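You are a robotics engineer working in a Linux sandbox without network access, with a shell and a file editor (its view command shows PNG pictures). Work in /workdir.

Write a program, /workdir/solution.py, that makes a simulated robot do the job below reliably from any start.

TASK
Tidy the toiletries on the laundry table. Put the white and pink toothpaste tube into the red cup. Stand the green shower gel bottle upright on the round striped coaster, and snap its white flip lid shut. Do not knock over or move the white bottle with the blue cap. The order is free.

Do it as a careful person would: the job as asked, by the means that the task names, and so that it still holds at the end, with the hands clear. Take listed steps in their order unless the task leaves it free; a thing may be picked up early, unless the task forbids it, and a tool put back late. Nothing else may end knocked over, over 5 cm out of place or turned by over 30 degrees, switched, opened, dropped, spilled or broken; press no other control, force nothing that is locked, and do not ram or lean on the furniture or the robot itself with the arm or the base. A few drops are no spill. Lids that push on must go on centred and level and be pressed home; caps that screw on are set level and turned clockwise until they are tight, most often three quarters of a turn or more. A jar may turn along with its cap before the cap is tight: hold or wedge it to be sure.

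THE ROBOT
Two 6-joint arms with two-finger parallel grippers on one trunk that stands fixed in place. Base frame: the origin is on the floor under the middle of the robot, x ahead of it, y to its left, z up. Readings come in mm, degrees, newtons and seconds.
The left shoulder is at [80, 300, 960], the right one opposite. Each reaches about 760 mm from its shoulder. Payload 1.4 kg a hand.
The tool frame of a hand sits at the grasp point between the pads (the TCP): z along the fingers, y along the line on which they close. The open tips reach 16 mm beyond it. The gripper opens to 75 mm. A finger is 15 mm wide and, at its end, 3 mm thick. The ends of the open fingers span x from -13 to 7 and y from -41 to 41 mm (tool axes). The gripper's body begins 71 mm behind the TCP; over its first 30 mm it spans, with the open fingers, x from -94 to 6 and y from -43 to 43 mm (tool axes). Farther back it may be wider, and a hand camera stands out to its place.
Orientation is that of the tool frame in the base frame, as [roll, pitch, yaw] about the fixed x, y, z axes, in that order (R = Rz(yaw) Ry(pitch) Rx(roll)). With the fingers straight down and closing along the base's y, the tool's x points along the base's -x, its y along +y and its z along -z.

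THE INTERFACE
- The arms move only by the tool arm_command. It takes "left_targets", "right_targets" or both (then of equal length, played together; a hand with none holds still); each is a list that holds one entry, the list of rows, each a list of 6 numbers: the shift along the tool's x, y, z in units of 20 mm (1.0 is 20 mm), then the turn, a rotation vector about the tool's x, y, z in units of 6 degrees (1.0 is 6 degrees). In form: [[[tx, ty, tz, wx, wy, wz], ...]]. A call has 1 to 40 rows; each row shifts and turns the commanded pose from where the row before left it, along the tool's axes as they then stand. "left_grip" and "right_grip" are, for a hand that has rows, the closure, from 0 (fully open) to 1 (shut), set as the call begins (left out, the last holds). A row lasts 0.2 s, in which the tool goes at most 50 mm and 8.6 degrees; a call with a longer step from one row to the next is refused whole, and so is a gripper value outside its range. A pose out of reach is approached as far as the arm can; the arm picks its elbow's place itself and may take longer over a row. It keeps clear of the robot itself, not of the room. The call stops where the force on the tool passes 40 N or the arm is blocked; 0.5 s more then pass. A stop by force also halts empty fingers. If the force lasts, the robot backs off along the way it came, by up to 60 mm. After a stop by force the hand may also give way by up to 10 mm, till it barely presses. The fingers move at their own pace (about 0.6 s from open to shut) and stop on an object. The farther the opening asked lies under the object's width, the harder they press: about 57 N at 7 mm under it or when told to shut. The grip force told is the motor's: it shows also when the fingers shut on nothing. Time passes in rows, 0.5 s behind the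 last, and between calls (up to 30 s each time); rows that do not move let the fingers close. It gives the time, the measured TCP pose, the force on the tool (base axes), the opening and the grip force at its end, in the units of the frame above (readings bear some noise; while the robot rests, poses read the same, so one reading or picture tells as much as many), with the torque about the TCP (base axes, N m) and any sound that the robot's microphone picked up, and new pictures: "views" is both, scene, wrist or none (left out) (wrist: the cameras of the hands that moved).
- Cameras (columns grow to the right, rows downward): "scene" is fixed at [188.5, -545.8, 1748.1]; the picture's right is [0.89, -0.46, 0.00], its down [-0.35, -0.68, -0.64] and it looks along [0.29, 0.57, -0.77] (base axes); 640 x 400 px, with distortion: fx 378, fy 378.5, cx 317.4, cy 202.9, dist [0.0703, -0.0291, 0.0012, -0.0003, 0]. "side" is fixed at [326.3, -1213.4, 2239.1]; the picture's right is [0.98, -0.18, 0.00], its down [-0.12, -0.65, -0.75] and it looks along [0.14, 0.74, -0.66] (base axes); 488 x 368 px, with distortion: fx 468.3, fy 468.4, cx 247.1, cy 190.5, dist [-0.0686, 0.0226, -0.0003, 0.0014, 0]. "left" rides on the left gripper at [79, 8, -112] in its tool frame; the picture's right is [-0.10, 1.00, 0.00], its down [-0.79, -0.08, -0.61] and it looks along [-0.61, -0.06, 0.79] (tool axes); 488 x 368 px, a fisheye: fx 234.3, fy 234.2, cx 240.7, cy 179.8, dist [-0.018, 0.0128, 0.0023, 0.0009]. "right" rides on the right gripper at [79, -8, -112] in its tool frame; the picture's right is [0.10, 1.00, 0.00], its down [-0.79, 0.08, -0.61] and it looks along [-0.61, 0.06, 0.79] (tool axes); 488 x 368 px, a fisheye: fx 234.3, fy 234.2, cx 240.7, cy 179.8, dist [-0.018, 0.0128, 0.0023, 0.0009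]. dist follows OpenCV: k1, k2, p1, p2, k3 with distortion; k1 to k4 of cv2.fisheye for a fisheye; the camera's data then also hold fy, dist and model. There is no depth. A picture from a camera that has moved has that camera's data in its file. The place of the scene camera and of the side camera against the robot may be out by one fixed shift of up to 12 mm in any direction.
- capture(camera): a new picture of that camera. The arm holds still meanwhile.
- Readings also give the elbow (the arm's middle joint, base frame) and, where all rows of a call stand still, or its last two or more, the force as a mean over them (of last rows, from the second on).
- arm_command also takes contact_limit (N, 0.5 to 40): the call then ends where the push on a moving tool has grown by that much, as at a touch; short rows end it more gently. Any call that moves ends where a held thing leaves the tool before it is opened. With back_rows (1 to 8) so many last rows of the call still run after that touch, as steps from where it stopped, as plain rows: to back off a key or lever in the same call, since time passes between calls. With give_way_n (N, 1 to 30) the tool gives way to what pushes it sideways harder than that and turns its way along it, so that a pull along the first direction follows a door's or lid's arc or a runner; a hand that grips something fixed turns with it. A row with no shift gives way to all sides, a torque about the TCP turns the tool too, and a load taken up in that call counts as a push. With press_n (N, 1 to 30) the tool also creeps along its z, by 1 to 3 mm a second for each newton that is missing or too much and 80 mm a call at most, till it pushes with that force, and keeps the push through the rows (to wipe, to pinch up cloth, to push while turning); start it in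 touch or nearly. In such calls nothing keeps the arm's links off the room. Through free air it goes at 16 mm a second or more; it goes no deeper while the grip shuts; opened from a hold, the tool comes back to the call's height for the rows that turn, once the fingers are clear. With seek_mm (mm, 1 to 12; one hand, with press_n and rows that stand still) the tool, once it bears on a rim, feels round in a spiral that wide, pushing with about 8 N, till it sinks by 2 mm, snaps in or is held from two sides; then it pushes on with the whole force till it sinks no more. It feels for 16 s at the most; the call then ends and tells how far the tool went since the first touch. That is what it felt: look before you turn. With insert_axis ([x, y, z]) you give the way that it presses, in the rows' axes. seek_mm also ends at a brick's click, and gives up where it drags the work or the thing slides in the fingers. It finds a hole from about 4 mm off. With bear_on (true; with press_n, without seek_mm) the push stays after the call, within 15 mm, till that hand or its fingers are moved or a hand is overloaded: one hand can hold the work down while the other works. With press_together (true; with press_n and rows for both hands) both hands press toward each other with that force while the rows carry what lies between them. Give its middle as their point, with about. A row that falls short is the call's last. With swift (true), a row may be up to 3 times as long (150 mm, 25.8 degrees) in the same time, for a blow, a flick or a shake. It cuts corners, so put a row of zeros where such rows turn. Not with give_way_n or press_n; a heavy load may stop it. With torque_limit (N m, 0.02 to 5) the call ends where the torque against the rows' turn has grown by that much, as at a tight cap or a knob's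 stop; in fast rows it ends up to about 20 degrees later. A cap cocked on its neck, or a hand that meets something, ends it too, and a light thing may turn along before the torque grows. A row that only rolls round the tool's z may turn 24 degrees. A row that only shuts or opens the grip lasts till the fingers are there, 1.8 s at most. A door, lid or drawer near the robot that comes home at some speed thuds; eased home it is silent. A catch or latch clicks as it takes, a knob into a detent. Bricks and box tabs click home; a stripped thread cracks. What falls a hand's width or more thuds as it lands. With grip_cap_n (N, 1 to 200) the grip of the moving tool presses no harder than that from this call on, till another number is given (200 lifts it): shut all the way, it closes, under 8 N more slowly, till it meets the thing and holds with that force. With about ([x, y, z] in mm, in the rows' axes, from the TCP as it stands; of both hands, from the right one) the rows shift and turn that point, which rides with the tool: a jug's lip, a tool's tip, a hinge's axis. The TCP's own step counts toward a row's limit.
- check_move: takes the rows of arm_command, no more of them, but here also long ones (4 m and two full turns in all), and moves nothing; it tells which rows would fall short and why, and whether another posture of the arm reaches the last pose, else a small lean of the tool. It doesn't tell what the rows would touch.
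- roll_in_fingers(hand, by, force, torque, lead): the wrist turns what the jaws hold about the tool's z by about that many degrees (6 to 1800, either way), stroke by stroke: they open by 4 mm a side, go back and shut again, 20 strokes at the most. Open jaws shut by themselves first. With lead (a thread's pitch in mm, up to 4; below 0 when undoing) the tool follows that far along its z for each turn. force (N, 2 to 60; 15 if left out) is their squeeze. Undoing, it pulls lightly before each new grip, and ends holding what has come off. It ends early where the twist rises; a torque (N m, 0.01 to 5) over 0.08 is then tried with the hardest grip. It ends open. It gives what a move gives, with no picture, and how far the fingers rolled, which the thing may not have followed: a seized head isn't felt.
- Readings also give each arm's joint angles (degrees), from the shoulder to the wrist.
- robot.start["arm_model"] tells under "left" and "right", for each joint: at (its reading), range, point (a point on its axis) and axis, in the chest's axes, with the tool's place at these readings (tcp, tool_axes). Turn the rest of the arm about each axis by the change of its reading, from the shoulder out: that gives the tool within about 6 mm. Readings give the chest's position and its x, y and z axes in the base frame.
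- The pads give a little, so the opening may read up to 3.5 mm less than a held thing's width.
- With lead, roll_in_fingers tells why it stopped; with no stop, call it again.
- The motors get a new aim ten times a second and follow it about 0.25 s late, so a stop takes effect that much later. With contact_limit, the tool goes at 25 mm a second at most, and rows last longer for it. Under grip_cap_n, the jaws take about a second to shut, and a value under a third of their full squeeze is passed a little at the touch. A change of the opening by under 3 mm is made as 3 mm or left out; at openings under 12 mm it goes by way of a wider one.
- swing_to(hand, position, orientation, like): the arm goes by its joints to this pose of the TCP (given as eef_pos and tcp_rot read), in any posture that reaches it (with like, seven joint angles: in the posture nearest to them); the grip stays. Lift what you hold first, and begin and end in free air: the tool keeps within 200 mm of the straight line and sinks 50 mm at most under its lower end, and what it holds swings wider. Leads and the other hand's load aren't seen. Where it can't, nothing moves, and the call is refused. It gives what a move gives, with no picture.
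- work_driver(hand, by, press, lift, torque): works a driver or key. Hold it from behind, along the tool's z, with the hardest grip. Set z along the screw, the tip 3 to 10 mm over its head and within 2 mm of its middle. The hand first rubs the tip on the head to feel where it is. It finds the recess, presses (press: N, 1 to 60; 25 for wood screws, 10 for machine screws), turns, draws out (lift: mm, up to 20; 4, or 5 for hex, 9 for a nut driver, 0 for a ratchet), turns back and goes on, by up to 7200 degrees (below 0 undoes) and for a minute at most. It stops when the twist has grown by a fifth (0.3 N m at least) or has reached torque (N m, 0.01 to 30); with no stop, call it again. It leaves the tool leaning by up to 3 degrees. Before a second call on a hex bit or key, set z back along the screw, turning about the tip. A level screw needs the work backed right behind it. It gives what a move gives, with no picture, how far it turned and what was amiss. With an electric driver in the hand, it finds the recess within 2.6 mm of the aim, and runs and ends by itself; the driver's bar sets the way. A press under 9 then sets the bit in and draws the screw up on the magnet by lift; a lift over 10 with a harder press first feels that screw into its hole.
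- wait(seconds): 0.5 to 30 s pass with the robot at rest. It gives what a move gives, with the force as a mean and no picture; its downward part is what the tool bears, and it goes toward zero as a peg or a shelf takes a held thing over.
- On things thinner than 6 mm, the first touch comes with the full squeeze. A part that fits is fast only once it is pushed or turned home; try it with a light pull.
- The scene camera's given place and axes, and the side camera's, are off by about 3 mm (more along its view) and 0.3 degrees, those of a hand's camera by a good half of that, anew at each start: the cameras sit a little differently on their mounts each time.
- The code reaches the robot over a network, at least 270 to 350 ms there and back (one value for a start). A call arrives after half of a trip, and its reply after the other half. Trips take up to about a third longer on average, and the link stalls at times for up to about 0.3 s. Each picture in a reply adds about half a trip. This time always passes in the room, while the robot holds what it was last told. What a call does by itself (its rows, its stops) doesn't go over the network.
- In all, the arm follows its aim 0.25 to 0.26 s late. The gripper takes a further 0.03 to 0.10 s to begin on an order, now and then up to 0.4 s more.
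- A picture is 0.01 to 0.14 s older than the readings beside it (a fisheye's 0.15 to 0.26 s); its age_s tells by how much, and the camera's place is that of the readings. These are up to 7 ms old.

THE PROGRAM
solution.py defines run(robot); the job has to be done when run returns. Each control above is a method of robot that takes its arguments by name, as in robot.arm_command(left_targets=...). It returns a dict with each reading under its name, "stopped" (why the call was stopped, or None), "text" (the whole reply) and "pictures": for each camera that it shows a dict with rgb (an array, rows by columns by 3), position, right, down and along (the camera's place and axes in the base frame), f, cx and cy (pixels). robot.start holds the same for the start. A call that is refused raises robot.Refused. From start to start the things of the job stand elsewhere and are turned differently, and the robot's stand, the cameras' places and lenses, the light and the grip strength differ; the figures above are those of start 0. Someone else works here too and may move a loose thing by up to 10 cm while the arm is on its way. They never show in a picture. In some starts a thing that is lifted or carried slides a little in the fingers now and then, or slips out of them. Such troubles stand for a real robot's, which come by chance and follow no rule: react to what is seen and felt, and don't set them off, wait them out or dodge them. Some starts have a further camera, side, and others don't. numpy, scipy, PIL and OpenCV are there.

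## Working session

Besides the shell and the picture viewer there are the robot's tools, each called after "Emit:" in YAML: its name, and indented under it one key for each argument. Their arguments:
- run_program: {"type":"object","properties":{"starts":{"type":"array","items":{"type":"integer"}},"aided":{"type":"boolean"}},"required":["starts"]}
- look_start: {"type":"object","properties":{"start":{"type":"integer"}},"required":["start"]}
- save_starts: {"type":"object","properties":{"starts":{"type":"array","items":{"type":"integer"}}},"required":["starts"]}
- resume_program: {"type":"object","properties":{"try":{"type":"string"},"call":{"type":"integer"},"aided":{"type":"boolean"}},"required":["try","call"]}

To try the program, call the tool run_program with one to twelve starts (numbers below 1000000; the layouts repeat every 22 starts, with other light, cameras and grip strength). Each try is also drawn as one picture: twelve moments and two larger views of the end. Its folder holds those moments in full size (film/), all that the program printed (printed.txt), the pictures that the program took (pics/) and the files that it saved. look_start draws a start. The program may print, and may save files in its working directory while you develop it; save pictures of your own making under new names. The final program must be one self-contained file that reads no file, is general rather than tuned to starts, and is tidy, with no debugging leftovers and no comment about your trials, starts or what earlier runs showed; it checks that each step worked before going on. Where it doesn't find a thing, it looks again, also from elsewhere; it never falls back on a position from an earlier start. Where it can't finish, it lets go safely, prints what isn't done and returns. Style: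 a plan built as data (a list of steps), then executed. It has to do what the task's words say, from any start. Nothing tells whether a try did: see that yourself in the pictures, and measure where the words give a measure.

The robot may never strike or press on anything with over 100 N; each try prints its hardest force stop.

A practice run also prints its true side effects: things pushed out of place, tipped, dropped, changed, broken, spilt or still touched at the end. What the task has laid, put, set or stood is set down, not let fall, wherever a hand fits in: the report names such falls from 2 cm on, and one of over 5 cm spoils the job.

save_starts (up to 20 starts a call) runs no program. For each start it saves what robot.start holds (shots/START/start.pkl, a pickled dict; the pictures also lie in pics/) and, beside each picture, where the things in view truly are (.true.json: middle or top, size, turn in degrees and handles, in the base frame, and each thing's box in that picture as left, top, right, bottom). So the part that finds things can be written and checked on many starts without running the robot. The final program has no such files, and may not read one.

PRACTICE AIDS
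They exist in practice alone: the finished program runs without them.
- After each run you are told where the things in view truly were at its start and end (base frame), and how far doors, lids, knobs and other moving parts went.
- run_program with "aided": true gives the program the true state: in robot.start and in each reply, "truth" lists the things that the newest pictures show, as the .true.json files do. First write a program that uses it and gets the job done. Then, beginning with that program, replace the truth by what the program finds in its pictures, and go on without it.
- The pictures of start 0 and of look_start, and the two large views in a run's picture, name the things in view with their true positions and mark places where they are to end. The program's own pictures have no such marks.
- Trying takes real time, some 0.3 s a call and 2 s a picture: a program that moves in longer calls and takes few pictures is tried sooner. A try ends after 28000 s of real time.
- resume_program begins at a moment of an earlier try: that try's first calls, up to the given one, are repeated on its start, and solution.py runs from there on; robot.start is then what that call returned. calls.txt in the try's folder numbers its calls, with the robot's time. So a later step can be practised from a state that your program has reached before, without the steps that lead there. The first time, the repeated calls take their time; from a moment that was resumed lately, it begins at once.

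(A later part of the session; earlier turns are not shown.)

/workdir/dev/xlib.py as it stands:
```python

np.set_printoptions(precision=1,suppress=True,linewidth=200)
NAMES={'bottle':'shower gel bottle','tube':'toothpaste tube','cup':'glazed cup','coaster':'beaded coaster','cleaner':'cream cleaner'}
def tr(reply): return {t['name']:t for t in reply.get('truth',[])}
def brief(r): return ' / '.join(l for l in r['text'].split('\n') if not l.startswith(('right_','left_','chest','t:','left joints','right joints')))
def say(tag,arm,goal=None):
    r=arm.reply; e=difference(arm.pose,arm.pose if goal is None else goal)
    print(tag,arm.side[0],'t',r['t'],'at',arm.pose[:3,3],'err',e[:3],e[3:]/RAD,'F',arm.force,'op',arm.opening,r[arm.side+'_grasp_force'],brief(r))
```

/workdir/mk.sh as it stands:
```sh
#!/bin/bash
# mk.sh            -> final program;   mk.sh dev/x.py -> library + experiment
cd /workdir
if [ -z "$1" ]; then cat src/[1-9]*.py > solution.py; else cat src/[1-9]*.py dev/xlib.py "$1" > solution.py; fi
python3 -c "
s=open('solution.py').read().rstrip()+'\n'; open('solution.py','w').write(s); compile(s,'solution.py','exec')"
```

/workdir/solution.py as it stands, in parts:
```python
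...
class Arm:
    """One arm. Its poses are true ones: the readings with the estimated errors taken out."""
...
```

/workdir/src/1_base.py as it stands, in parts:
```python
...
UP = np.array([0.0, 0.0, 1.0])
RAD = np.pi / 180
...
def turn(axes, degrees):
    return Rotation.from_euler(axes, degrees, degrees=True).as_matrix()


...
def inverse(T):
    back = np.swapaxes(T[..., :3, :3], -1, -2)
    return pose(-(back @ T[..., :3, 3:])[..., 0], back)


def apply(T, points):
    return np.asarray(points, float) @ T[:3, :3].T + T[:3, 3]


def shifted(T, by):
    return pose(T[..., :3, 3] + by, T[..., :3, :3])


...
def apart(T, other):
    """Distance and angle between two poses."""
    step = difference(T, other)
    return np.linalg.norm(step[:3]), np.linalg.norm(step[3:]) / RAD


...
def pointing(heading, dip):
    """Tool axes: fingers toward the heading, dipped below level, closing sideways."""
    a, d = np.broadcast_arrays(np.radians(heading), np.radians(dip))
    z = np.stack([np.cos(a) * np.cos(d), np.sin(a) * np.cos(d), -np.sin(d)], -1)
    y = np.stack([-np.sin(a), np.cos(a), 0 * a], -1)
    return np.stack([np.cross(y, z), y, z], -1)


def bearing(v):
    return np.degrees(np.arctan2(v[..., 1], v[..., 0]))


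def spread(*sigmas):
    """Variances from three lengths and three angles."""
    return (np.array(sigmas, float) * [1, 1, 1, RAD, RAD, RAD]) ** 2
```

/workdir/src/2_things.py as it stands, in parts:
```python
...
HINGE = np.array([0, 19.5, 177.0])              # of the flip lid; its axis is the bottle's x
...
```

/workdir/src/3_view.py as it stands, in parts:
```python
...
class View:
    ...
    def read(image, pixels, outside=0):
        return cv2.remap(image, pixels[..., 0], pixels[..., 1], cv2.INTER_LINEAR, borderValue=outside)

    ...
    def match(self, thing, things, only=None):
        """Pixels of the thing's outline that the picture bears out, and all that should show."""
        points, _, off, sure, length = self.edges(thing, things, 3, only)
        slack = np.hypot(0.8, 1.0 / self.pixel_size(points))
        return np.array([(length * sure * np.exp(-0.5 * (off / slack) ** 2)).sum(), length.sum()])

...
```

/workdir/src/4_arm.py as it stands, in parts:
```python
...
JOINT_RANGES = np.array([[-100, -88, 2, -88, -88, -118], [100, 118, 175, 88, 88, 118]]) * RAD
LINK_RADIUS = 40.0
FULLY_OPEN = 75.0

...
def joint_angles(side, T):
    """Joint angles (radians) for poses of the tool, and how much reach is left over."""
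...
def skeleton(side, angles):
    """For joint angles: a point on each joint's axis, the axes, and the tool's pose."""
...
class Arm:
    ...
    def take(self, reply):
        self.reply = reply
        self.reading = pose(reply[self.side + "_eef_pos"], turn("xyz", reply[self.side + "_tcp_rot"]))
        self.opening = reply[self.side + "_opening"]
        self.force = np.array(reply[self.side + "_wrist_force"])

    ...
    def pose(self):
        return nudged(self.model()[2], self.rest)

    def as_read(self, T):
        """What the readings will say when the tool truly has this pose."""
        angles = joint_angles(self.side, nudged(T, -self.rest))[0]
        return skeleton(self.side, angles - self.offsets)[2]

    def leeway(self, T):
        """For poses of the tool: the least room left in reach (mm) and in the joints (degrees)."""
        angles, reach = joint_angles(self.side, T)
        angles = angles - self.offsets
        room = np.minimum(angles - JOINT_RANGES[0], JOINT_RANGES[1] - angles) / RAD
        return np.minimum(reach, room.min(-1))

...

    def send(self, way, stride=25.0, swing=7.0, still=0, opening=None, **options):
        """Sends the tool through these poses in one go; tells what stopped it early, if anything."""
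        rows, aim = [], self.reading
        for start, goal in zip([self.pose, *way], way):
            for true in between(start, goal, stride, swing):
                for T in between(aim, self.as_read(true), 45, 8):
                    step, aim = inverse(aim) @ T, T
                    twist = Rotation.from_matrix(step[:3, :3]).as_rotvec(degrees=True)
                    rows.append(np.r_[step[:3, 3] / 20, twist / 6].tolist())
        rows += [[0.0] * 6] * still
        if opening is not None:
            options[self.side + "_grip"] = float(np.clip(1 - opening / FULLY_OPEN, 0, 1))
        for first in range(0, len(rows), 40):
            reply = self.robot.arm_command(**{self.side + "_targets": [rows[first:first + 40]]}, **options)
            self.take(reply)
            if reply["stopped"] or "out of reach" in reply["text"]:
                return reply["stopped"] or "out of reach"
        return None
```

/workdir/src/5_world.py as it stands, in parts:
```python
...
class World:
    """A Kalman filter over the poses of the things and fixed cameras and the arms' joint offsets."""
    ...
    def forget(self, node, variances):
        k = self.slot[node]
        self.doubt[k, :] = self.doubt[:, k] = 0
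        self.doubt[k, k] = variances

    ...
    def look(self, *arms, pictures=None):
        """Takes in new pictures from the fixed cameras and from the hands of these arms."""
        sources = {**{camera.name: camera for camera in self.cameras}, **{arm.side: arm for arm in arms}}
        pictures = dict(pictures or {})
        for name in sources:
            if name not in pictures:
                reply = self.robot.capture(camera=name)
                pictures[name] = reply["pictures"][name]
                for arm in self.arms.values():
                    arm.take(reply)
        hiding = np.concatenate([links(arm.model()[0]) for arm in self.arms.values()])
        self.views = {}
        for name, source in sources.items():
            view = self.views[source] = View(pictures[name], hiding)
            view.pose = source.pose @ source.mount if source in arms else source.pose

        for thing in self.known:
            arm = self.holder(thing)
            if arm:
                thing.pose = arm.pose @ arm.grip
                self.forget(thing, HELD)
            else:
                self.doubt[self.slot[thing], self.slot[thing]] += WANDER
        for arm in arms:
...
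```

```bash
cd /workdir; head -12 runs/007_start0/printed.txt | cut -c1-160
```

```text
a l t 4.0 at [ 431.8  250.5 1096.5] err [ 1.8  0.5 -3.5] [-0.1  0.7 -0. ] F [2.1 1.5 1.4] op 0.0 44.1 
m l t 5.8 at [ 430.2  199.8 1024.8] err [ 0.2 -0.2  4.8] [ 0.  -0.6  0. ] F [ 5.1 -0.8  3. ] op 0.0 43.0 
m l t 7.1 at [ 430.   200.  1021.5] err [-0.   0.   1.5] [ 0.1 -0.4 -0.1] F [0.2 0.6 1.3] op 0.0 44.0 
m l t 8.3 at [ 429.8  200.1 1020.6] err [-0.2  0.1  0.6] [-0.1 -0.3 -0. ] F [-0.1  0.7  1.4] op 0.0 43.5 
m l t 9.6 at [ 429.1  200.1 1017.1] err [-0.9  0.1 -2.9] [ 0.1  0.4 -0. ] F [-1.8  1.2 -0.8] op 0.0 43.9 
m l t 12.0 at [ 556.9  176.3 1095.5] err [-3.1 -3.7 -4.5] [-0.1  0.7 -0.3] F [-4.2  0.  -2.4] op 0.0 44.2 
m l t 13.2 at [ 560.5  180.8 1101.9] err [0.5 0.8 1.9] [-0.2 -0.3  0.2] F [-4.6  0.3 -1.6] op 0.0 43.2 
m l t 14.5 at [ 560.6  180.9 1102. ] err [0.6 0.9 2. ] [-0.2 -0.3  0.2] F [-2.9  0.8  0. ] op 0.0 43.8 
m l t 15.7 at [ 560.9  180.6 1100.5] err [0.9 0.6 0.5] [ 0.2 -0.1 -0.1] F [-2.6 -0.4 -0.2] op 0.0 44.1 
m l t 18.2 at [ 718.8  250.6 1119.4] err [-1.2  0.6 -0.6] [0.2 0.3 0.1] F [-4.   0.   0.5] op 0.0 43.4 
m l t 19.4 at [ 720.4  250.4 1119. ] err [ 0.4  0.4 -1. ] [0.2 0.1 0.1] F [-10.6   1.   -2.6] op 0.0 43.8 
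m l t 20.6 at [ 720.9  250.  1120. ] err [0.9 0.  0. ] [-0.2 -0.   0.1] F [-6.   0.5 -1. ] op 0.0 43.5 
```

```bash
cd /workdir; cat >> dev/xlib.py <<'E'
def seed(w,reply):
    T=tr(reply)
    for n,t in w.things.items():
        if NAMES[n] in T:
            t.pose=pose(list(T[NAMES[n]]['centre'][:2])+[900],turn('z',T[NAMES[n]]['yaw'])); w.forget(t,spread(.5,.5,.5,.3,.3,1))
def state(reply):
    T=tr(reply); o=''
    for k,n in (('B','shower gel bottle'),('T','toothpaste tube'),('C','glazed cup')):
        if n in T: o+=' %s%s y%d tilt %s'%(k,[int(v) for v in T[n]['centre']],T[n]['yaw'],T[n]['tilt'])
    if 'shower gel bottle flip lid' in T: o+=' lid %s'%T['shower gel bottle flip lid']['now']
    return o
def report(w,*arms):
    for a in arms: print('   offs',a.offsets/RAD,'rest',a.rest[:3],a.rest[3:]/RAD,'true-read',a.pose[:3,3]-a.reading[:3,3],[(t.name[:3],)+tuple(int(x) for x in w.views[a].match(t,w.known)) for t in w.known], 'lid',w.things['bottle'].lid)
def settle(arm,goal,n=2,**kw):
    for i in range(n):
        if apart(arm.pose,goal)[0]<1.2: break
        arm.send([goal],still=1,**kw)
E
cat > dev/x2.py <<'E'
TIP=np.array([6.,0,16])
def run(robot):
    w=World(robot); L=w.arms['left']; seed(w,robot.start); B=w.things['bottle']
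    w.look(pictures=robot.start['pictures'])
    az=bearing(B.place-L.base); u=pointing(az,0)[:,2]
    L.send([pose(L.base+[210,0,30],pointing(0,80)),pose(L.base+[220,0,200],pointing(0,55))],still=1,opening=0)
    for back,z,dip in ((130,1190,45),(70,1150,35)):
        g=pose((B.place-back*u)*[1,1,0]+z*UP,pointing(az,dip)); L.send([g],still=2); say('view',L,g); w.look(L); report(w,L)
    seed(w,robot.start)
    R=pointing(az,40)
    def tip(angle,r=26,off=7.4):
        p=apply(B.pose,HINGE+turn('x',-angle)@[0,-r,off]); return pose(p-R@TIP,R)
    g=tip(100); L.send([shifted(g,30*UP)],still=2); w.look(L); report(w,L); seed(w,robot.start)
    L.send([g],stride=10,still=1); settle(L,g); say('pre',L,g)
    for a in range(90,-1,-10):
        g=tip(a); L.send([g],stride=3,still=1,views='scene' ); say('a%d'%a,L,g); print('       ',state(L.reply))
    for i in range(10):
        L.send([shifted(L.pose,-5*UP)],stride=3,still=2,views='scene'); say('p',L,g); print('       ',state(L.reply))
        if 'click' in L.reply['text']: break
    L.send([shifted(L.pose,70*UP)],stride=10,still=2,views='both'); say('up',L,g); print('       ',state(L.reply))
E
./mk.sh dev/x2.py
```

```text
(no output)
```

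Emit:
run_program:
  starts: [0]
  aided: true

```text
start 0: the program crashed; ended at 9 s after 3 calls; force stops 0; side effects: none; picture: runs/008_start0/film.png
truly, at the start (base frame, mm): toothpaste tube middle [511.0, -172.0, 982.0], turned -32.0 degrees; glazed cup middle [665.0, 116.0, 945.0], turned 91.0 degrees; shower gel bottle middle [479.0, 14.0, 988.0], turned 72.0 degrees; beaded coaster middle [568.0, 329.0, 904.0], turned 100.0 degrees; shower gel bottle flip lid middle [464.0, 19.0, 1097.0], turned to 70.0 degrees (shut 0.0, open 150.0); cream cleaner middle [938.0, 197.0, 1003.0], turned 153.0 degrees; laundry table right drawer middle [566.0, -373.0, 798.0], slid to 0.0 (shut 0.0, open 270.0); laundry table left drawer middle [566.0, 132.0, 798.0], slid to 0.0 (shut 0.0, open 270.0); spray bottle middle [500.0, -640.0, 1035.0], turned -90.0 degrees
truly, at the end (base frame, mm): toothpaste tube middle [511.0, -172.0, 982.0], turned -32.0 degrees; glazed cup middle [665.0, 116.0, 945.0], turned 91.0 degrees; shower gel bottle middle [479.0, 14.0, 988.0], turned 72.0 degrees; beaded coaster middle [568.0, 329.0, 904.0], turned 100.0 degrees; shower gel bottle flip lid middle [464.0, 19.0, 1097.0], turned to 70.0 degrees (shut 0.0, open 150.0); cream cleaner middle [938.0, 197.0, 1003.0], turned 153.0 degrees; laundry table right drawer middle [566.0, -373.0, 798.0], slid to 0.0 (shut 0.0, open 270.0); fuse box cover middle [480.0, 434.0, 1357.0], turned to -0.0 degrees (shut 0.0, open 100.0); spray bottle middle [500.0, -640.0, 1035.0], turned -90.0 degrees; laundry table left drawer middle [566.0, 132.0, 798.0], slid to 0.0 (shut 0.0, open 270.0)
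truly, parts that move: shower gel bottle flip lid turns from 0 (shut) to 150 (open) degrees: 70 at the start, 70 to 70 on the way, 70 at the end; laundry table right drawer slides from 0 (shut) to 270 (open) mm: 0 at the start, 0 to 0 on the way, 0 at the end; laundry table left drawer slides from 0 (shut) to 270 (open) mm: 0 at the start, 0 to 0 on the way, 0 at the end; fuse box cover turns from 0 (shut) to 100 (open) degrees: -0 at the start, -0 to -0 on the way, -0 at the end
view l t 8.7 at [ 367.3   94.3 1190.9] err [-3.6  3.3  0.9] [0.1 0.2 0.4] F [-2.8  1.6 -4.2] op 0.0 43.9 
Traceback (most recent call last):
  File "solution.py", line 811, in run
    g=pose((B.place-back*u)*[1,1,0]+z*UP,pointing(az,dip)); L.send([g],still=2); say('view',L,g); w.look(L); report(w,L)
                                                                                                  ~~~~~~^^^
  File "solution.py", line 626, in look
    arm.take(reply)
    ~~~~~~~~^^^^^^^
  File "solution.py", line 517, in take
    self.reading = pose(reply[self.side + "_eef_pos"], turn("xyz", reply[self.side + "_tcp_rot"]))
                        ~~~~~^^^^^^^^^^^^^^^^^^^^^^^^
KeyError: 'left_eef_pos'
```

```bash
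cd /workdir; cat $(ls -d runs/* | tail -1)/printed.txt | cut -c1-230 | sed 's/ T\[.*tilt 0 lid/ lid/'
```

```text
view l t 8.7 at [ 367.3   94.3 1190.9] err [-3.6  3.3  0.9] [0.1 0.2 0.4] F [-2.8  1.6 -4.2] op 0.0 43.9 
Traceback (most recent call last):
  File "solution.py", line 811, in run
    g=pose((B.place-back*u)*[1,1,0]+z*UP,pointing(az,dip)); L.send([g],still=2); say('view',L,g); w.look(L); report(w,L)
                                                                                                  ~~~~~~^^^
  File "solution.py", line 626, in look
    arm.take(reply)
    ~~~~~~~~^^^^^^^
  File "solution.py", line 517, in take
    self.reading = pose(reply[self.side + "_eef_pos"], turn("xyz", reply[self.side + "_tcp_rot"]))
                        ~~~~~^^^^^^^^^^^^^^^^^^^^^^^^
KeyError: 'left_eef_pos'
```

```bash
cd /workdir; python3 - <<'E'
p='src/5_world.py'; s=open(p).read()
s=s.replace('''        pictures = dict(pictures or {})
        for name in sources:
            if name not in pictures:
                reply = self.robot.capture(camera=name)
                pictures[name] = reply["pictures"][name]
                for arm in self.arms.values():
                    arm.take(reply)
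''','''        pictures = pictures or {name: self.robot.capture(camera=name)["pictures"][name] for name in sources}
''')
s=s.replace('''            view.pose = source.pose @ source.mount if source in arms else source.pose
''','''            if source in arms:
                source.reading = view.told @ inverse(source.mount)
            view.pose = source.pose @ source.mount if source in arms else source.pose
''')
open(p,'w').write(s)
E
./mk.sh dev/x2.py; cat > last.sh <<'E'
#!/bin/bash
# print the log of the newest run (or of runs matching $1)
for d in $(ls -d /workdir/runs/${1:-$(ls /workdir/runs | tail -1 | cut -c1-3)}*); do echo "== $d"; cut -c1-${W:-230} $d/printed.txt; done
E
chmod +x last.sh
```

```text
(no output)
```

Emit:
run_program:
  starts: [0]
  aided: true

```text
start 0: the program ran to its end; ended at 61 s after 36 calls; force stops 0; side effects: none; picture: runs/009_start0/film.png
truly, at the start (base frame, mm): toothpaste tube middle [511.0, -172.0, 982.0], turned -32.0 degrees; glazed cup middle [665.0, 116.0, 945.0], turned 91.0 degrees; shower gel bottle middle [479.0, 14.0, 988.0], turned 72.0 degrees; beaded coaster middle [568.0, 329.0, 904.0], turned 100.0 degrees; shower gel bottle flip lid middle [464.0, 19.0, 1097.0], turned to 70.0 degrees (shut 0.0, open 150.0); cream cleaner middle [938.0, 197.0, 1003.0], turned 153.0 degrees; laundry table right drawer middle [566.0, -373.0, 798.0], slid to 0.0 (shut 0.0, open 270.0); laundry table left drawer middle [566.0, 132.0, 798.0], slid to 0.0 (shut 0.0, open 270.0); spray bottle middle [500.0, -640.0, 1035.0], turned -90.0 degrees
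truly, at the end (base frame, mm): toothpaste tube middle [511.0, -172.0, 982.0], turned -32.0 degrees; glazed cup middle [665.0, 116.0, 945.0], turned 91.0 degrees; shower gel bottle middle [479.0, 14.0, 988.0], turned 72.0 degrees; beaded coaster middle [568.0, 329.0, 904.0], turned 100.0 degrees; shower gel bottle flip lid middle [479.0, 14.0, 1082.0], turned to 5.1 degrees (shut 0.0, open 150.0); cream cleaner middle [938.0, 197.0, 1003.0], turned 153.0 degrees; laundry table right drawer middle [566.0, -373.0, 798.0], slid to 0.0 (shut 0.0, open 270.0); laundry table left drawer middle [566.0, 132.0, 798.0], slid to 0.0 (shut 0.0, open 270.0); spray bottle middle [500.0, -640.0, 1035.0], turned -90.0 degrees; spray bottle trigger middle [500.0, -603.0, 1125.0], turned to -0.0 degrees (shut 0.0, open 20.0)
truly, parts that move: shower gel bottle flip lid turns from 0 (shut) to 150 (open) degrees: 70 at the start, 4 to 70 on the way, 5.1 at the end; laundry table right drawer slides from 0 (shut) to 270 (open) mm: 0 at the start, 0 to 0 on the way, 0 at the end; laundry table left drawer slides from 0 (shut) to 270 (open) mm: 0 at the start, 0 to 0 on the way, 0 at the end; fuse box cover turns from 0 (shut) to 100 (open) degrees: -0 at the start, -0 to -0 on the way, -0 at the end; spray bottle trigger turns from 0 (shut) to 20 (open) degrees: -0 at the start, -0 to -0 on the way, -0 at the end
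 482.4   13.8 1103.1] err [ 4.2 -2.9  3.8] [-0.7 -1.1 -0. ] F [ 2.  -2.6  3.1] op 0.0 43.6 
         B[479, 14, 988] y72 tilt 0 T[511, -172, 982] y-32 tilt 0 C[665, 116, 945] y91 tilt 0 lid 4.8
p l t 41.0 at [ 485.    12.1 1102.7] err [ 6.8 -4.6  3.4] [-1.3 -2.1 -0.1] F [ 2.9 -2.6  4.9] op 0.0 43.7 
         B[479, 14, 988] y72 tilt 0 T[511, -172, 982] y-32 tilt 0 C[665, 116, 945] y91 tilt 0 lid 4.5
p l t 42.8 at [ 486.6   11.6 1102.6] err [ 8.4 -5.   3.3] [-1.9 -2.9  0. ] F [ 3.7 -1.9  4.4] op 0.0 43.8 
         B[479, 14, 988] y72 tilt 0 T[511, -172, 982] y-32 tilt 0 C[665, 116, 945] y91 tilt 0 lid 4.3
p l t 44.6 at [ 488.5   10.1 1101.8] err [10.3 -6.6  2.5] [-2.6 -3.9 -0.1] F [ 3.2 -1.7  5.3] op 0.0 44.4 
         B[482, 13, 988] y72 tilt 2 T[511, -172, 982] y-32 tilt 0 C[665, 116, 945] y91 tilt 0 lid 4.3
p l t 46.6 at [ 489.2   10.2 1101.8] err [11.  -6.5  2.5] [-3.  -4.6  0. ] F [ 3.3 -2.8  5.9] op 0.0 44.1 
         B[483, 13, 988] y72 tilt 3 T[511, -172, 982] y-32 tilt 0 C[665, 116, 945] y91 tilt 0 lid 4.3
p l t 48.4 at [ 491.     9.1 1101.3] err [12.8 -7.6  2. ] [-3.5 -5.4  0.1] F [ 2.6 -2.9  5.7] op 0.0 43.8 
         B[485, 12, 989] y72 tilt 4 T[511, -172, 982] y-32 tilt 0 C[665, 116, 945] y91 tilt 0 lid 4.2
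p l t 50.2 at [ 492.1    8.3 1100.6] err [13.9 -8.3  1.3] [-4.1 -6.2  0. ] F [ 2.5 -3.   6.3] op 0.0 43.5 
         B[486, 11, 989] y72 tilt 5 T[511, -172, 982] y-32 tilt 0 C[665, 116, 945] y91 tilt 0 lid 4.2
p l t 52.0 at [ 492.5    8.  1100.3] err [14.3 -8.7  1. ] [-4.6 -6.9  0.1] F [ 3.5 -1.5  6.8] op 0.0 44.1 
         B[487, 11, 989] y72 tilt 5 T[511, -172, 982] y-32 tilt 0 C[665, 116, 945] y91 tilt 0 lid 4.1
p l t 53.7 at [ 493.5    6.9 1100.1] err [15.3 -9.8  0.9] [-5.1 -7.7 -0. ] F [ 2.6 -2.1  7.2] op 0.0 43.5 
         B[488, 11, 989] y72 tilt 6 T[511, -172, 982] y-32 tilt 0 C[665, 116, 945] y91 tilt 0 lid 4.1
p l t 55.5 at [ 494.6    6.6 1099.7] err [ 16.4 -10.1   0.4] [-5.6 -8.4  0.1] F [ 3.1 -2.6  7.5] op 0.0 43.4 
         B[489, 10, 989] y72 tilt 7 T[511, -172, 982] y-32 tilt 0 C[665, 116, 945] y91 tilt 0 lid 4.0
p l t 57.3 at [ 496.2    5.5 1099.1] err [ 18.  -11.1  -0.2] [-6.1 -9.2  0.1] F [ 2.1 -2.4  7.4] op 0.0 43.8 
         B[490, 10, 989] y72 tilt 7 T[511, -172, 982] y-32 tilt 0 C[665, 116, 945] y91 tilt 0 lid 4.0
up l t 60.3 at [ 486.3   12.7 1114.4] err [ 8.1 -4.  15.1] [-0.  -0.2  0. ] F [-4.9  2.5 -3.9] op 0.0 43.5 
         B[479, 14, 988] y72 tilt 0 T[511, -172, 982] y-32 tilt 0 C[665, 116, 945] y91 tilt 0 lid 5.1
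```

```bash
cd /workdir; ./last.sh | sed 's/ T\[.*tilt 0 lid/ lid/' | head -30
```

```text
== /workdir/runs/009_start0
view l t 8.9 at [ 368.1   94.6 1191.4] err [-2.8  3.6  1.4] [-0.   0.2  0.6] F [-1.3  0.6 -1.2] op 0.0 43.9 
   offs [ 0.6  0.7  0.   1.7  1.6 -0.5] rest [0.1 0.  0.2] [0. 0. 0.] true-read [ 1.6  8.6 -8.2] [('cup', 77, 160), ('cle', 37, 41), ('bot', 297, 470), ('coa', 55, 57), ('tub', 122, 233)] lid 70
view l t 13.5 at [ 421.5   53.9 1148.1] err [ 2.  -1.9 -1.9] [0.5 0.2 0.1] F [ 2.4 -0.8  2.4] op 0.0 44.2 
   offs [ 0.3  1.1 -0.7  2.2  1.7 -0.7] rest [ 0.5 -0.5  0.1] [-0.   0.2 -0. ] true-read [ 2.6  6.2 -9.8] [('cup', 87, 192), ('cle', 41, 45), ('bot', 277, 448), ('coa', 0, 0), ('tub', 173, 285)] lid 70
   offs [ 0.1  1.9 -1.6  2.4  1.9 -0.9] rest [ 0.5 -0.7  0.8] [ 0.   0.  -0.1] true-read [ 4.2  3.5 -9.9] [('cup', 85, 167), ('cle', 44, 46), ('bot', 215, 377), ('coa', 0, 0), ('tub', 189, 300)] lid 70
pre l t 22.4 at [ 442.3   27.5 1116.3] err [ 0.  -0.8  0.1] [0.2 0.2 0. ] F [ 5.3 -2.4  3.3] op 0.0 43.6 
a90 l t 23.8 at [ 443.2   28.7 1117.1] err [-3.3  1.7 -0.8] [0.1 0.1 0.1] F [-1.9 -0.1 -2.8] op 0.0 43.8 
         B[479, 14, 988] y72 tilt 0 lid 70.0
a80 l t 25.6 at [ 450.9   24.4 1125.1] err [ 0.  -1.2  6.3] [-0.6 -0.9  0.2] F [-4.2  1.6 -3.8] op 0.0 44.2 
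         B[479, 14, 988] y72 tilt 0 lid 70.0
a70 l t 27.4 at [ 455.2   24.8 1119.7] err [-0.1  0.7  0.9] [ 0.2 -0.3 -0. ] F [-2.1  1.1 -2. ] op 0.0 43.8 
         B[479, 14, 988] y72 tilt 0 lid 66.5
a60 l t 29.0 at [ 460.    22.8 1117.3] err [ 0.2  0.2 -0.8] [0.  0.1 0. ] F [-5.   2.6 -4.1] op 0.0 43.9 
         B[479, 14, 988] y72 tilt 0 lid 57.8
a50 l t 30.6 at [ 463.4   21.3 1116.7] err [-0.6 -0.   0.2] [0.  0.1 0.1] F [-4.4  2.4 -3.9] op 0.0 43.7 
         B[479, 14, 988] y72 tilt 0 lid 52.2
a40 l t 32.3 at [ 467.    20.7 1115. ] err [-0.9  0.7  0.7] [-0.   0.  -0.2] F [-2.8  1.4 -3. ] op 0.0 44.1 
         B[479, 14, 988] y72 tilt 0 lid 44.3
a30 l t 33.9 at [ 469.9   18.7 1112. ] err [-1.5 -0.2  0.7] [-0.   0.  -0.2] F [-2.5  0.7 -1.2] op 0.0 43.4 
         B[479, 14, 988] y72 tilt 0 lid 33.2
a20 l t 35.6 at [ 474.1   18.4 1107.3] err [-0.2  0.4 -0.4] [0.1 0.3 0. ] F [-3.8  1.9 -2.3] op 0.0 43.3 
         B[479, 14, 988] y72 tilt 0 lid 17.7
a10 l t 37.3 at [ 478.5   15.9 1106.9] err [ 1.9 -1.3  3.3] [-0.4 -0.4  0. ] F [ 0.6 -1.4  1.9] op 0.0 43.5 
         B[479, 14, 988] y72 tilt 0 lid 13.2
a0 l t 39.3 at [ 482.4   13.8 1103.1] err [ 4.2 -2.9  3.8] [-0.7 -1.1 -0. ] F [ 2.  -2.6  3.1] op 0.0 43.6 
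         B[479, 14, 988] y72 tilt 0 lid 4.8
p l t 41.0 at [ 485.    12.1 1102.7] err [ 6.8 -4.6  3.4] [-1.3 -2.1 -0.1] F [ 2.9 -2.6  4.9] op 0.0 43.7 
         B[479, 14, 988] y72 tilt 0 lid 4.5
p l t 42.8 at [ 486.6   11.6 1102.6] err [ 8.4 -5.   3.3] [-1.9 -2.9  0. ] F [ 3.7 -1.9  4.4] op 0.0 43.8 
```

```bash
cd /workdir; python3 - <<'E'
p='src/4_arm.py'; s=open(p).read()
s=s.replace('''    def send(self, way, stride=25.0, swing=7.0, still=0, opening=None, **options):
        """Sends the tool through these poses in one go; tells what stopped it early, if anything."""
        rows, aim = [], self.reading
        for start, goal in zip([self.pose, *way], way):
''','''    def straining(self, T, point, force):
        """The pose to ask for so that the tool stays at T while this point of it exerts the force."""
        angles = joint_angles(self.side, T)[0]
        points, axes, _ = skeleton(self.side, angles)
        torques = np.cross(axes, apply(T, point) - points) @ force
        return skeleton(self.side, angles + torques / STIFFNESS)[2]

    def send(self, way, stride=25.0, swing=7.0, still=0, opening=None, asked=None, **options):
        """Sends the tool through these poses in one go; tells what stopped it early, if anything.

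        While the tool presses on something, asked is the pose that was last asked for.
        """
        asked = self.pose if asked is None else asked
        rows, aim = [], self.as_read(asked)
        for start, goal in zip([asked, *way], way):
''')
s=s.replace('''LINK_RADIUS = 40.0
''','''STIFFNESS = np.array([80, 80, 80, 10, 10, 10]) * 1000.0         # of the joints, N mm a radian
LINK_RADIUS = 40.0
''')
open(p,'w').write(s)
E
cat > dev/x2.py <<'E'
TIP=np.array([6.,0,16])
def run(robot):
    w=World(robot); L=w.arms['left']; seed(w,robot.start); B=w.things['bottle']
    w.look(pictures=robot.start['pictures']); seed(w,robot.start)
    az=bearing(B.place-L.base); u=pointing(az,0)[:,2]; print('r',np.linalg.norm((B.place-L.base)[:2]),'az',az,'hinge side',bearing(B.pose[:3,1]))
    L.send([pose(L.base+[180,0,50],pointing(0,75)),pose(L.base+[200,0,220],pointing(0,45))],still=1,opening=0)
    for back,z,dip in ((130,1190,40),(70,1160,30)):
        g=pose((B.place-back*u)*[1,1,0]+z*UP,pointing(az,dip)); L.send([g],still=2); w.look(L)
    seed(w,robot.start)
    def tip(angle,R,r=30,off=7.4):
        p=apply(B.pose,HINGE+turn('x',-angle)@[0,-r,off]); return pose(p-R@TIP,R)
    for dip in range(50,5,-5):
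        R=pointing(az,dip)
        if min(L.leeway(shifted(tip(100,R),50*UP)),L.leeway(shifted(L.straining(tip(0,R),TIP,-35*UP),20*UP)))>2: break
    print('dip',dip)
    g=tip(100,R); L.send([shifted(g,30*UP)],still=2); w.look(L); report(w,L); seed(w,robot.start)
    L.send([g],stride=10,still=1); settle(L,g); say('pre',L,g)
    L.send([tip(a,R) for a in range(90,19,-10)],stride=5,still=1,views='scene'); g=tip(20,R); say('arc',L,g); print('       ',state(L.reply))
    g=tip(3,R); L.send([g],stride=3,still=1,views='scene'); say('arc',L,g); print('       ',state(L.reply))
    asked=g; log=[]
    for F in (4,8,12,16,20,24,28,32):
        nxt=L.straining(g,TIP,-F*UP); L.send([nxt],asked=asked,stride=4,swing=1.5,still=3,views='scene'); asked=nxt; say('F%d'%F,L,g); print('       ',state(L.reply),L.reply['left_mean force'])
        q=joint_angles('left',L.reading)[0]; pts,ax,_=skeleton('left',q); f=np.array(L.reply['left_mean force']); tq=np.array(L.reply['left_wrist_torque'])*1000
        print('        dq',(joint_angles('left',L.as_read(asked))[0]-q)/RAD,'tau',-(np.cross(ax,L.reading[:3,3]-pts)@f+ax@tq)/1000)
        if 'click' in L.reply['text'] or L.reply['stopped']: break
    L.send([g,shifted(g,40*UP)],asked=asked,stride=8,swing=3,still=2,views='both'); say('up',L,g); print('       ',state(L.reply))
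E
./mk.sh dev/x2.py
```

```text
(no output)
```

Emit:
run_program:
  starts: [0,1,2]
  aided: true

```text
start 0: the program ran to its end; ended at 40 s after 20 calls; force stops 0; side effects: none; picture: runs/010_start0/film.png
truly, at the start (base frame, mm): toothpaste tube middle [511.0, -172.0, 982.0], turned -32.0 degrees; glazed cup middle [665.0, 116.0, 945.0], turned 91.0 degrees; shower gel bottle middle [479.0, 14.0, 988.0], turned 72.0 degrees; beaded coaster middle [568.0, 329.0, 904.0], turned 100.0 degrees; shower gel bottle flip lid middle [464.0, 19.0, 1097.0], turned to 70.0 degrees (shut 0.0, open 150.0); cream cleaner middle [938.0, 197.0, 1003.0], turned 153.0 degrees; laundry table right drawer middle [566.0, -373.0, 798.0], slid to 0.0 (shut 0.0, open 270.0); laundry table left drawer middle [566.0, 132.0, 798.0], slid to 0.0 (shut 0.0, open 270.0); spray bottle middle [500.0, -640.0, 1035.0], turned -90.0 degrees
truly, at the end (base frame, mm): toothpaste tube middle [511.0, -172.0, 982.0], turned -32.0 degrees; glazed cup middle [665.0, 116.0, 945.0], turned 91.0 degrees; shower gel bottle middle [479.0, 14.0, 988.0], turned 72.0 degrees; beaded coaster middle [568.0, 329.0, 904.0], turned 100.0 degrees; shower gel bottle flip lid middle [479.0, 14.0, 1080.0], turned to -0.0 degrees (shut 0.0, open 150.0); cream cleaner middle [938.0, 197.0, 1003.0], turned 153.0 degrees; laundry table right drawer middle [566.0, -373.0, 798.0], slid to 0.0 (shut 0.0, open 270.0); laundry table left drawer middle [566.0, 132.0, 798.0], slid to 0.0 (shut 0.0, open 270.0); spray bottle middle [500.0, -640.0, 1035.0], turned -90.0 degrees; spray bottle trigger middle [500.0, -603.0, 1125.0], turned to -0.0 degrees (shut 0.0, open 20.0)
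truly, parts that move: shower gel bottle flip lid turns from 0 (shut) to 150 (open) degrees: 70 at the start, -0 to 70 on the way, -0 at the end; laundry table right drawer slides from 0 (shut) to 270 (open) mm: 0 at the start, 0 to 0 on the way, 0 at the end; laundry table left drawer slides from 0 (shut) to 270 (open) mm: 0 at the start, 0 to 0 on the way, 0 at the end; fuse box cover turns from 0 (shut) to 100 (open) degrees: -0 at the start, -0 to -0 on the way, -0 at the end; spray bottle trigger turns from 0 (shut) to 20 (open) degrees: -0 at the start, -0 to -0 on the way, -0 at the end
r 507.3036566002654 az -34.316568302400704 hinge side 162.0
dip 40
   offs [ 0.1  1.8 -1.5  2.3  1.9 -1. ] rest [ 0.5 -0.6  1.1] [ 0.   0.  -0.1] true-read [ 4.2  3.4 -9.9] [('cup', 85, 168), ('cle', 43, 46), ('bot', 214, 372), ('coa', 0, 0), ('tub', 184, 297)] lid 70
pre l t 22.0 at [ 440.9   28.7 1119.3] err [-0.8  0.  -0.9] [0.2 0.1 0. ] F [ 4.3 -1.8  1.9] op 0.0 43.6 
arc l t 26.2 at [ 471.8   16.7 1117.2] err [-6.2 -0.1  8.1] [-0.7 -0.5  0.1] F [-4.   0.3 -2.6] op 0.0 43.8 
         B[479, 14, 988] y72 tilt 0 T[511, -172, 982] y-32 tilt 0 C[665, 116, 945] y91 tilt 0 lid 39.4
arc l t 28.8 at [ 482.4   14.  1105.6] err [ 0.7 -1.7  4.8] [-0.8 -0.8  0. ] F [-0.5 -0.9  1.9] op 0.0 43.6 
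         B[479, 14, 988] y72 tilt 0 T[511, -172, 982] y-32 tilt 0 C[665, 116, 945] y91 tilt 0 lid 10.1
F4 l t 32.0 at [ 484.1   15.5 1101.1] err [ 2.5 -0.2  0.3] [-0.1 -0.1 -0.3] F [-1.9  2.   2.3] op 0.0 44.0 
         B[479, 14, 988] y72 tilt 0 T[511, -172, 982] y-32 tilt 0 C[665, 116, 945] y91 tilt 0 lid 4.2 [-3.33, 1.44, 1.74]
        dq [-0.3  1.   1.7  3.8  0.5 -0.4] tau [ 0.4  1.4  0.4 -0.3  0.1  0.1]
F8 l t 35.2 at [ 484.2   15.2 1097.6] err [ 2.5 -0.4 -3.3] [ 0.   0.2 -0.4] F [-2.9  1.   5.3] op 0.0 43.2 heard: click
         B[479, 14, 988] y72 tilt 0 T[511, -172, 982] y-32 tilt 0 C[665, 116, 945] y91 tilt 0 lid -0.0 [-3.31, 1.8, 5.16]
        dq [-0.3  2.4  2.2  7.9  0.6 -0.4] tau [0.2 3.1 1.7 0.2 0.1 0. ]
up l t 39.4 at [ 485.2   15.4 1142.4] err [ 3.6 -0.2 41.6] [-0.5 -0.8 -0.4] F [-5.2  3.9 -4.5] op 0.0 43.7 
         B[479, 14, 988] y72 tilt 0 T[511, -172, 982] y-32 tilt 0 C[665, 116, 945] y91 tilt 0 lid -0.0

start 1: the program ran to its end; ended at 54 s after 24 calls; force stops 0; side effects: none; picture: runs/010_start1/film.png
truly, at the start (base frame, mm): toothpaste tube middle [674.0, -72.0, 982.0], turned 103.0 degrees; glazed cup middle [613.0, 58.0, 945.0], turned -27.0 degrees; shower gel bottle middle [473.0, 77.0, 988.0], turned 48.0 degrees; beaded coaster middle [554.0, 329.0, 904.0], turned 37.0 degrees; shower gel bottle flip lid middle [461.0, 88.0, 1097.0], turned to 70.0 degrees (shut 0.0, open 150.0); cream cleaner middle [813.0, 218.0, 1003.0], turned -25.0 degrees; laundry table right drawer middle [566.0, -423.0, 798.0], slid to 0.0 (shut 0.0, open 270.0); laundry table left drawer middle [566.0, 82.0, 798.0], slid to 0.0 (shut 0.0, open 270.0)
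truly, at the end (base frame, mm): toothpaste tube middle [674.0, -72.0, 982.0], turned 103.0 degrees; glazed cup middle [613.0, 58.0, 945.0], turned -27.0 degrees; shower gel bottle middle [473.0, 77.0, 988.0], turned 48.0 degrees; beaded coaster middle [554.0, 329.0, 904.0], turned 37.0 degrees; shower gel bottle flip lid middle [473.0, 77.0, 1080.0], turned to -0.0 degrees (shut 0.0, open 150.0); cream cleaner middle [813.0, 218.0, 1003.0], turned -25.0 degrees; laundry table right drawer middle [566.0, -423.0, 798.0], slid to 0.0 (shut 0.0, open 270.0); fuse box cover middle [480.0, 384.0, 1357.0], turned to -0.0 degrees (shut 0.0, open 100.0); fuse box main breaker middle [364.0, 400.0, 1381.0], turned to 28.0 degrees (shut -28.0, open 28.0); cream cleaner flip lid middle [813.0, 218.0, 1110.0], turned to -0.0 degrees (shut 0.0, open 150.0)
truly, parts that move: shower gel bottle flip lid turns from 0 (shut) to 150 (open) degrees: 70 at the start, -0 to 70 on the way, -0 at the end; laundry table right drawer slides from 0 (shut) to 270 (open) mm: 0 at the start, 0 to 0 on the way, 0 at the end; laundry table left drawer slides from 0 (shut) to 270 (open) mm: 0 at the start, 0 to 0 on the way, 0 at the end; fuse box main breaker turns from -28 (shut) to 28 (open) degrees: 28 at the start, 28 to 28 on the way, 28 at the end; fuse box cover turns from 0 (shut) to 100 (open) degrees: -0 at the start, -0 to -0 on the way, -0 at the end; cream cleaner flip lid turns from 0 (shut) to 150 (open) degrees: -0 at the start, -0 to -0 on the way, -0 at the end
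, -72, 982] y103 tilt 0 C[613, 58, 945] y-27 tilt 0 lid 36.2
arc l t 29.5 at [ 476.3   72.8 1104.3] err [ 2.  -0.8  2.8] [-0.3 -0.6  0.2] F [-2.2  1.4 -0.7] op 0.0 39.4 
         B[473, 77, 988] y48 tilt 0 T[674, -72, 982] y103 tilt 0 C[613, 58, 945] y-27 tilt 0 lid 5.3
F4 l t 32.5 at [ 476.6   71.7 1102.7] err [ 2.4 -1.9  1.2] [-0.2 -0.5  0.3] F [-2.7  2.3  2.4] op 0.0 40.6 
         B[474, 76, 988] y48 tilt 1 T[674, -72, 982] y103 tilt 0 C[613, 58, 945] y-27 tilt 0 lid 4.9 [-1.56, 1.46, 3.51]
        dq [ 0.2  1.1  1.4  3.8 -0.4  0.3] tau [-0.2  1.9  1.2  0.1 -0.  -0.1]
F8 l t 35.5 at [ 476.8   71.9 1100.9] err [ 2.6 -1.7 -0.6] [-0.2 -0.4  0.2] F [-0.9  1.9  7.2] op 0.0 39.7 
         B[474, 76, 988] y48 tilt 1 T[674, -72, 982] y103 tilt 0 C[613, 58, 945] y-27 tilt 0 lid 4.6 [-1.35, 1.17, 7.63]
        dq [ 0.1  2.5  2.   7.5 -0.2  0.2] tau [-0.1  3.7  2.8  0.8  0.  -0.1]
F12 l t 38.5 at [ 476.7   72.2 1098.8] err [ 2.5 -1.4 -2.8] [-0.1  0.1  0.3] F [-1.1  0.4 11.6] op 0.0 40.2 
         B[474, 76, 988] y48 tilt 1 T[674, -72, 982] y103 tilt 0 C[613, 58, 945] y-27 tilt 0 lid 4.2 [-0.76, 0.3, 11.96]
        dq [ 0.1  3.5  3.3 10.5 -0.3  0.3] tau [ 0.1  5.5  4.5  1.6  0.  -0. ]
F16 l t 41.4 at [ 476.1   71.5 1097.1] err [ 1.8 -2.1 -4.4] [0.2 0.5 0.2] F [-2.6  1.6 12.8] op 0.0 39.5 
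         B[474, 76, 988] y48 tilt 1 T[674, -72, 982] y103 tilt 0 C[613, 58, 945] y-27 tilt 0 lid 3.8 [-2.65, 1.45, 13.43]
        dq [ 0.2  4.5  4.7 13.3 -0.3  0.3] tau [ 0.   6.6  4.9  1.4  0.  -0. ]
F20 l t 44.2 at [ 474.6   72.8 1093.6] err [ 0.4 -0.8 -8. ] [0.5 1.3 0.2] F [-1.1  1.4 19. ] op 0.0 40.3 
         B[474, 76, 988] y48 tilt 1 T[674, -72, 982] y103 tilt 0 C[613, 58, 945] y-27 tilt 0 lid 3.5 [-0.63, 0.51, 18.73]
        dq [ 0.1  5.7  5.4 16.2 -0.1  0.3] tau [-0.   8.6  7.1  2.6  0.   0. ]
F24 l t 47.5 at [ 482.7   70.1 1101.4] err [ 8.4 -3.5 -0.1] [-0.4 -1.1  0.4] F [-1.4  1.4  1.2] op 0.0 39.8 heard: click / stops so far: 1 / stopped in row 9 (left hand): the arm was blocked (hand on something outside); the commanded pose is now the measured one
         B[473, 77, 988] y48 tilt 0 T[674, -72, 982] y103 tilt 0 C[613, 58, 945] y-27 tilt 0 lid -0.0 [-1.44, 0.57, 20.27]
        dq [ 0.1  7.   7.1 21.6 -0.6  0.2] tau [0.1 9.7 7.9 2.9 0.  0.1]
up l t 53.8 at [ 470.6   75.3 1265.3] err [ -3.6   1.7 163.8] [-15.  -27.5   0.2] F [ 0.5  0.7 -3.2] op 0.0 40.6 stops so far: 1
         B[473, 77, 988] y48 tilt 0 T[674, -72, 982] y103 tilt 0 C[613, 58, 945] y-27 tilt 0 lid -0.0

start 2: the program ran to its end; ended at 45 s after 21 calls; force stops 0; side effects: none; picture: runs/010_start2/film.png
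truly, at the start (base frame, mm): toothpaste tube middle [633.0, -240.0, 982.0], turned -165.0 degrees; glazed cup middle [763.0, -66.0, 945.0], turned 141.0 degrees; shower gel bottle middle [580.0, 11.0, 988.0], turned 86.0 degrees; beaded coaster middle [738.0, 135.0, 904.0], turned -172.0 degrees; shower gel bottle flip lid middle [564.0, 12.0, 1097.0], turned to 70.0 degrees (shut 0.0, open 150.0); cream cleaner middle [900.0, 59.0, 1003.0], turned -122.0 degrees; laundry table right drawer middle [566.0, -373.0, 798.0], slid to 0.0 (shut 0.0, open 270.0); laundry table left drawer middle [566.0, 132.0, 798.0], slid to 0.0 (shut 0.0, open 270.0); spray bottle middle [500.0, -640.0, 1035.0], turned -90.0 degrees
truly, at the end (base frame, mm): toothpaste tube middle [633.0, -240.0, 982.0], turned -165.0 degrees; glazed cup middle [763.0, -66.0, 945.0], turned 141.0 degrees; shower gel bottle middle [580.0, 11.0, 988.0], turned 87.0 degrees; beaded coaster middle [738.0, 135.0, 904.0], turned -172.0 degrees; shower gel bottle flip lid middle [580.0, 11.0, 1080.0], turned to -0.0 degrees (shut 0.0, open 150.0); cream cleaner middle [900.0, 59.0, 1003.0], turned -122.0 degrees; laundry table right drawer middle [566.0, -373.0, 798.0], slid to 0.0 (shut 0.0, open 270.0); cream cleaner flip lid middle [900.0, 59.0, 1110.0], turned to -0.0 degrees (shut 0.0, open 150.0); laundry table left drawer middle [566.0, 132.0, 798.0], slid to 0.0 (shut 0.0, open 270.0); spray bottle middle [500.0, -640.0, 1035.0], turned -90.0 degrees; spray bottle trigger middle [500.0, -603.0, 1125.0], turned to -0.0 degrees (shut 0.0, open 20.0)
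truly, parts that move: shower gel bottle flip lid turns from 0 (shut) to 150 (open) degrees: 70 at the start, -0 to 70 on the way, -0 at the end; laundry table right drawer slides from 0 (shut) to 270 (open) mm: 0 at the start, 0 to 0 on the way, 0 at the end; laundry table left drawer slides from 0 (shut) to 270 (open) mm: 0 at the start, 0 to 0 on the way, 0 at the end; fuse box main breaker turns from -28 (shut) to 28 (open) degrees: 28 at the start, 28 to 28 on the way, 28 at the end; fuse box lights breaker turns from -28 (shut) to 28 (open) degrees: 28 at the start, 28 to 28 on the way, 28 at the end; fuse box cover turns from 0 (shut) to 100 (open) degrees: -0 at the start, -0 to -0 on the way, -0 at the end; cream cleaner flip lid turns from 0 (shut) to 150 (open) degrees: -0 at the start, -0 to -0 on the way, -0 at the end; spray bottle trigger turns from 0 (shut) to 20 (open) degrees: -0 at the start, -0 to -0 on the way, -0 at the end
r 594.9125986226884 az -29.06395851197576 hinge side 176.0
dip 30
   offs [-0.4  0.8 -1.3  1.8  2.3 -0.9] rest [ 0.3 -0.6  0.1] [ 0.2  0.1 -0.1] true-read [ 0.3  1.6 -4.1] [('cup', 16, 54), ('cle', 51, 59), ('bot', 199, 328), ('coa', 0, 0), ('tub', 161, 272)] lid 70
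pre l t 25.0 at [ 538.6   18.9 1119.1] err [-0.   0.4  0.7] [-0.1  0.   0.3] F [ 4.7 -2.6  2.9] op 0.0 43.2 
arc l t 29.2 at [ 573.3   17.5 1119.7] err [-3.4  1.7 12.2] [-0.7 -1.1  0.4] F [-2.6  1.2  0.2] op 0.0 42.9 
         B[580, 11, 988] y87 tilt 0 T[633, -240, 982] y-165 tilt 0 C[763, -66, 945] y141 tilt 0 lid 36.3
arc l t 32.0 at [ 582.9   14.7 1103.8] err [ 2.4 -0.9  4.6] [-0.5 -0.9 -0.1] F [-3.1  0.7  0.8] op 0.0 43.3 
         B[580, 11, 988] y87 tilt 0 T[633, -240, 982] y-165 tilt 0 C[763, -66, 945] y141 tilt 0 lid 4.8
F4 l t 35.8 at [ 583.5   14.8 1101.2] err [ 2.9 -0.8  2. ] [-0.1 -0.6 -0.3] F [-5.3  2.7  2.3] op 0.0 42.8 
         B[581, 11, 988] y87 tilt 0 T[633, -240, 982] y-165 tilt 0 C[763, -66, 945] y141 tilt 0 lid 3.7 [-5.75, 2.47, 0.88]
        dq [-0.1  1.2  2.   4.8  0.3 -0.4] tau [ 0.3  1.5  0.  -0.7  0.1  0. ]
F8 l t 39.3 at [ 584.4   14.7 1097.7] err [ 3.8 -0.9 -1.5] [ 0.1 -0.3 -0.3] F [-0.4 -0.8  8.2] op 0.0 42.6 heard: click
         B[580, 11, 988] y87 tilt 0 T[633, -240, 982] y-165 tilt 0 C[763, -66, 945] y141 tilt 0 lid -0.0 [-0.43, -0.42, 8.1]
        dq [-0.1  2.5  3.4  9.2  0.3 -0.4] tau [0.3 4.7 3.5 1.5 0.1 0. ]
up l t 44.1 at [ 583.7   16.3 1138.6] err [ 3.1  0.7 39.4] [ 0.1 -0.4 -0.1] F [-6.1  3.1 -4.7] op 0.0 43.1 
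         B[580, 11, 988] y87 tilt 0 T[633, -240, 982] y-165 tilt 0 C[763, -66, 945] y141 tilt 0 lid -0.0
```

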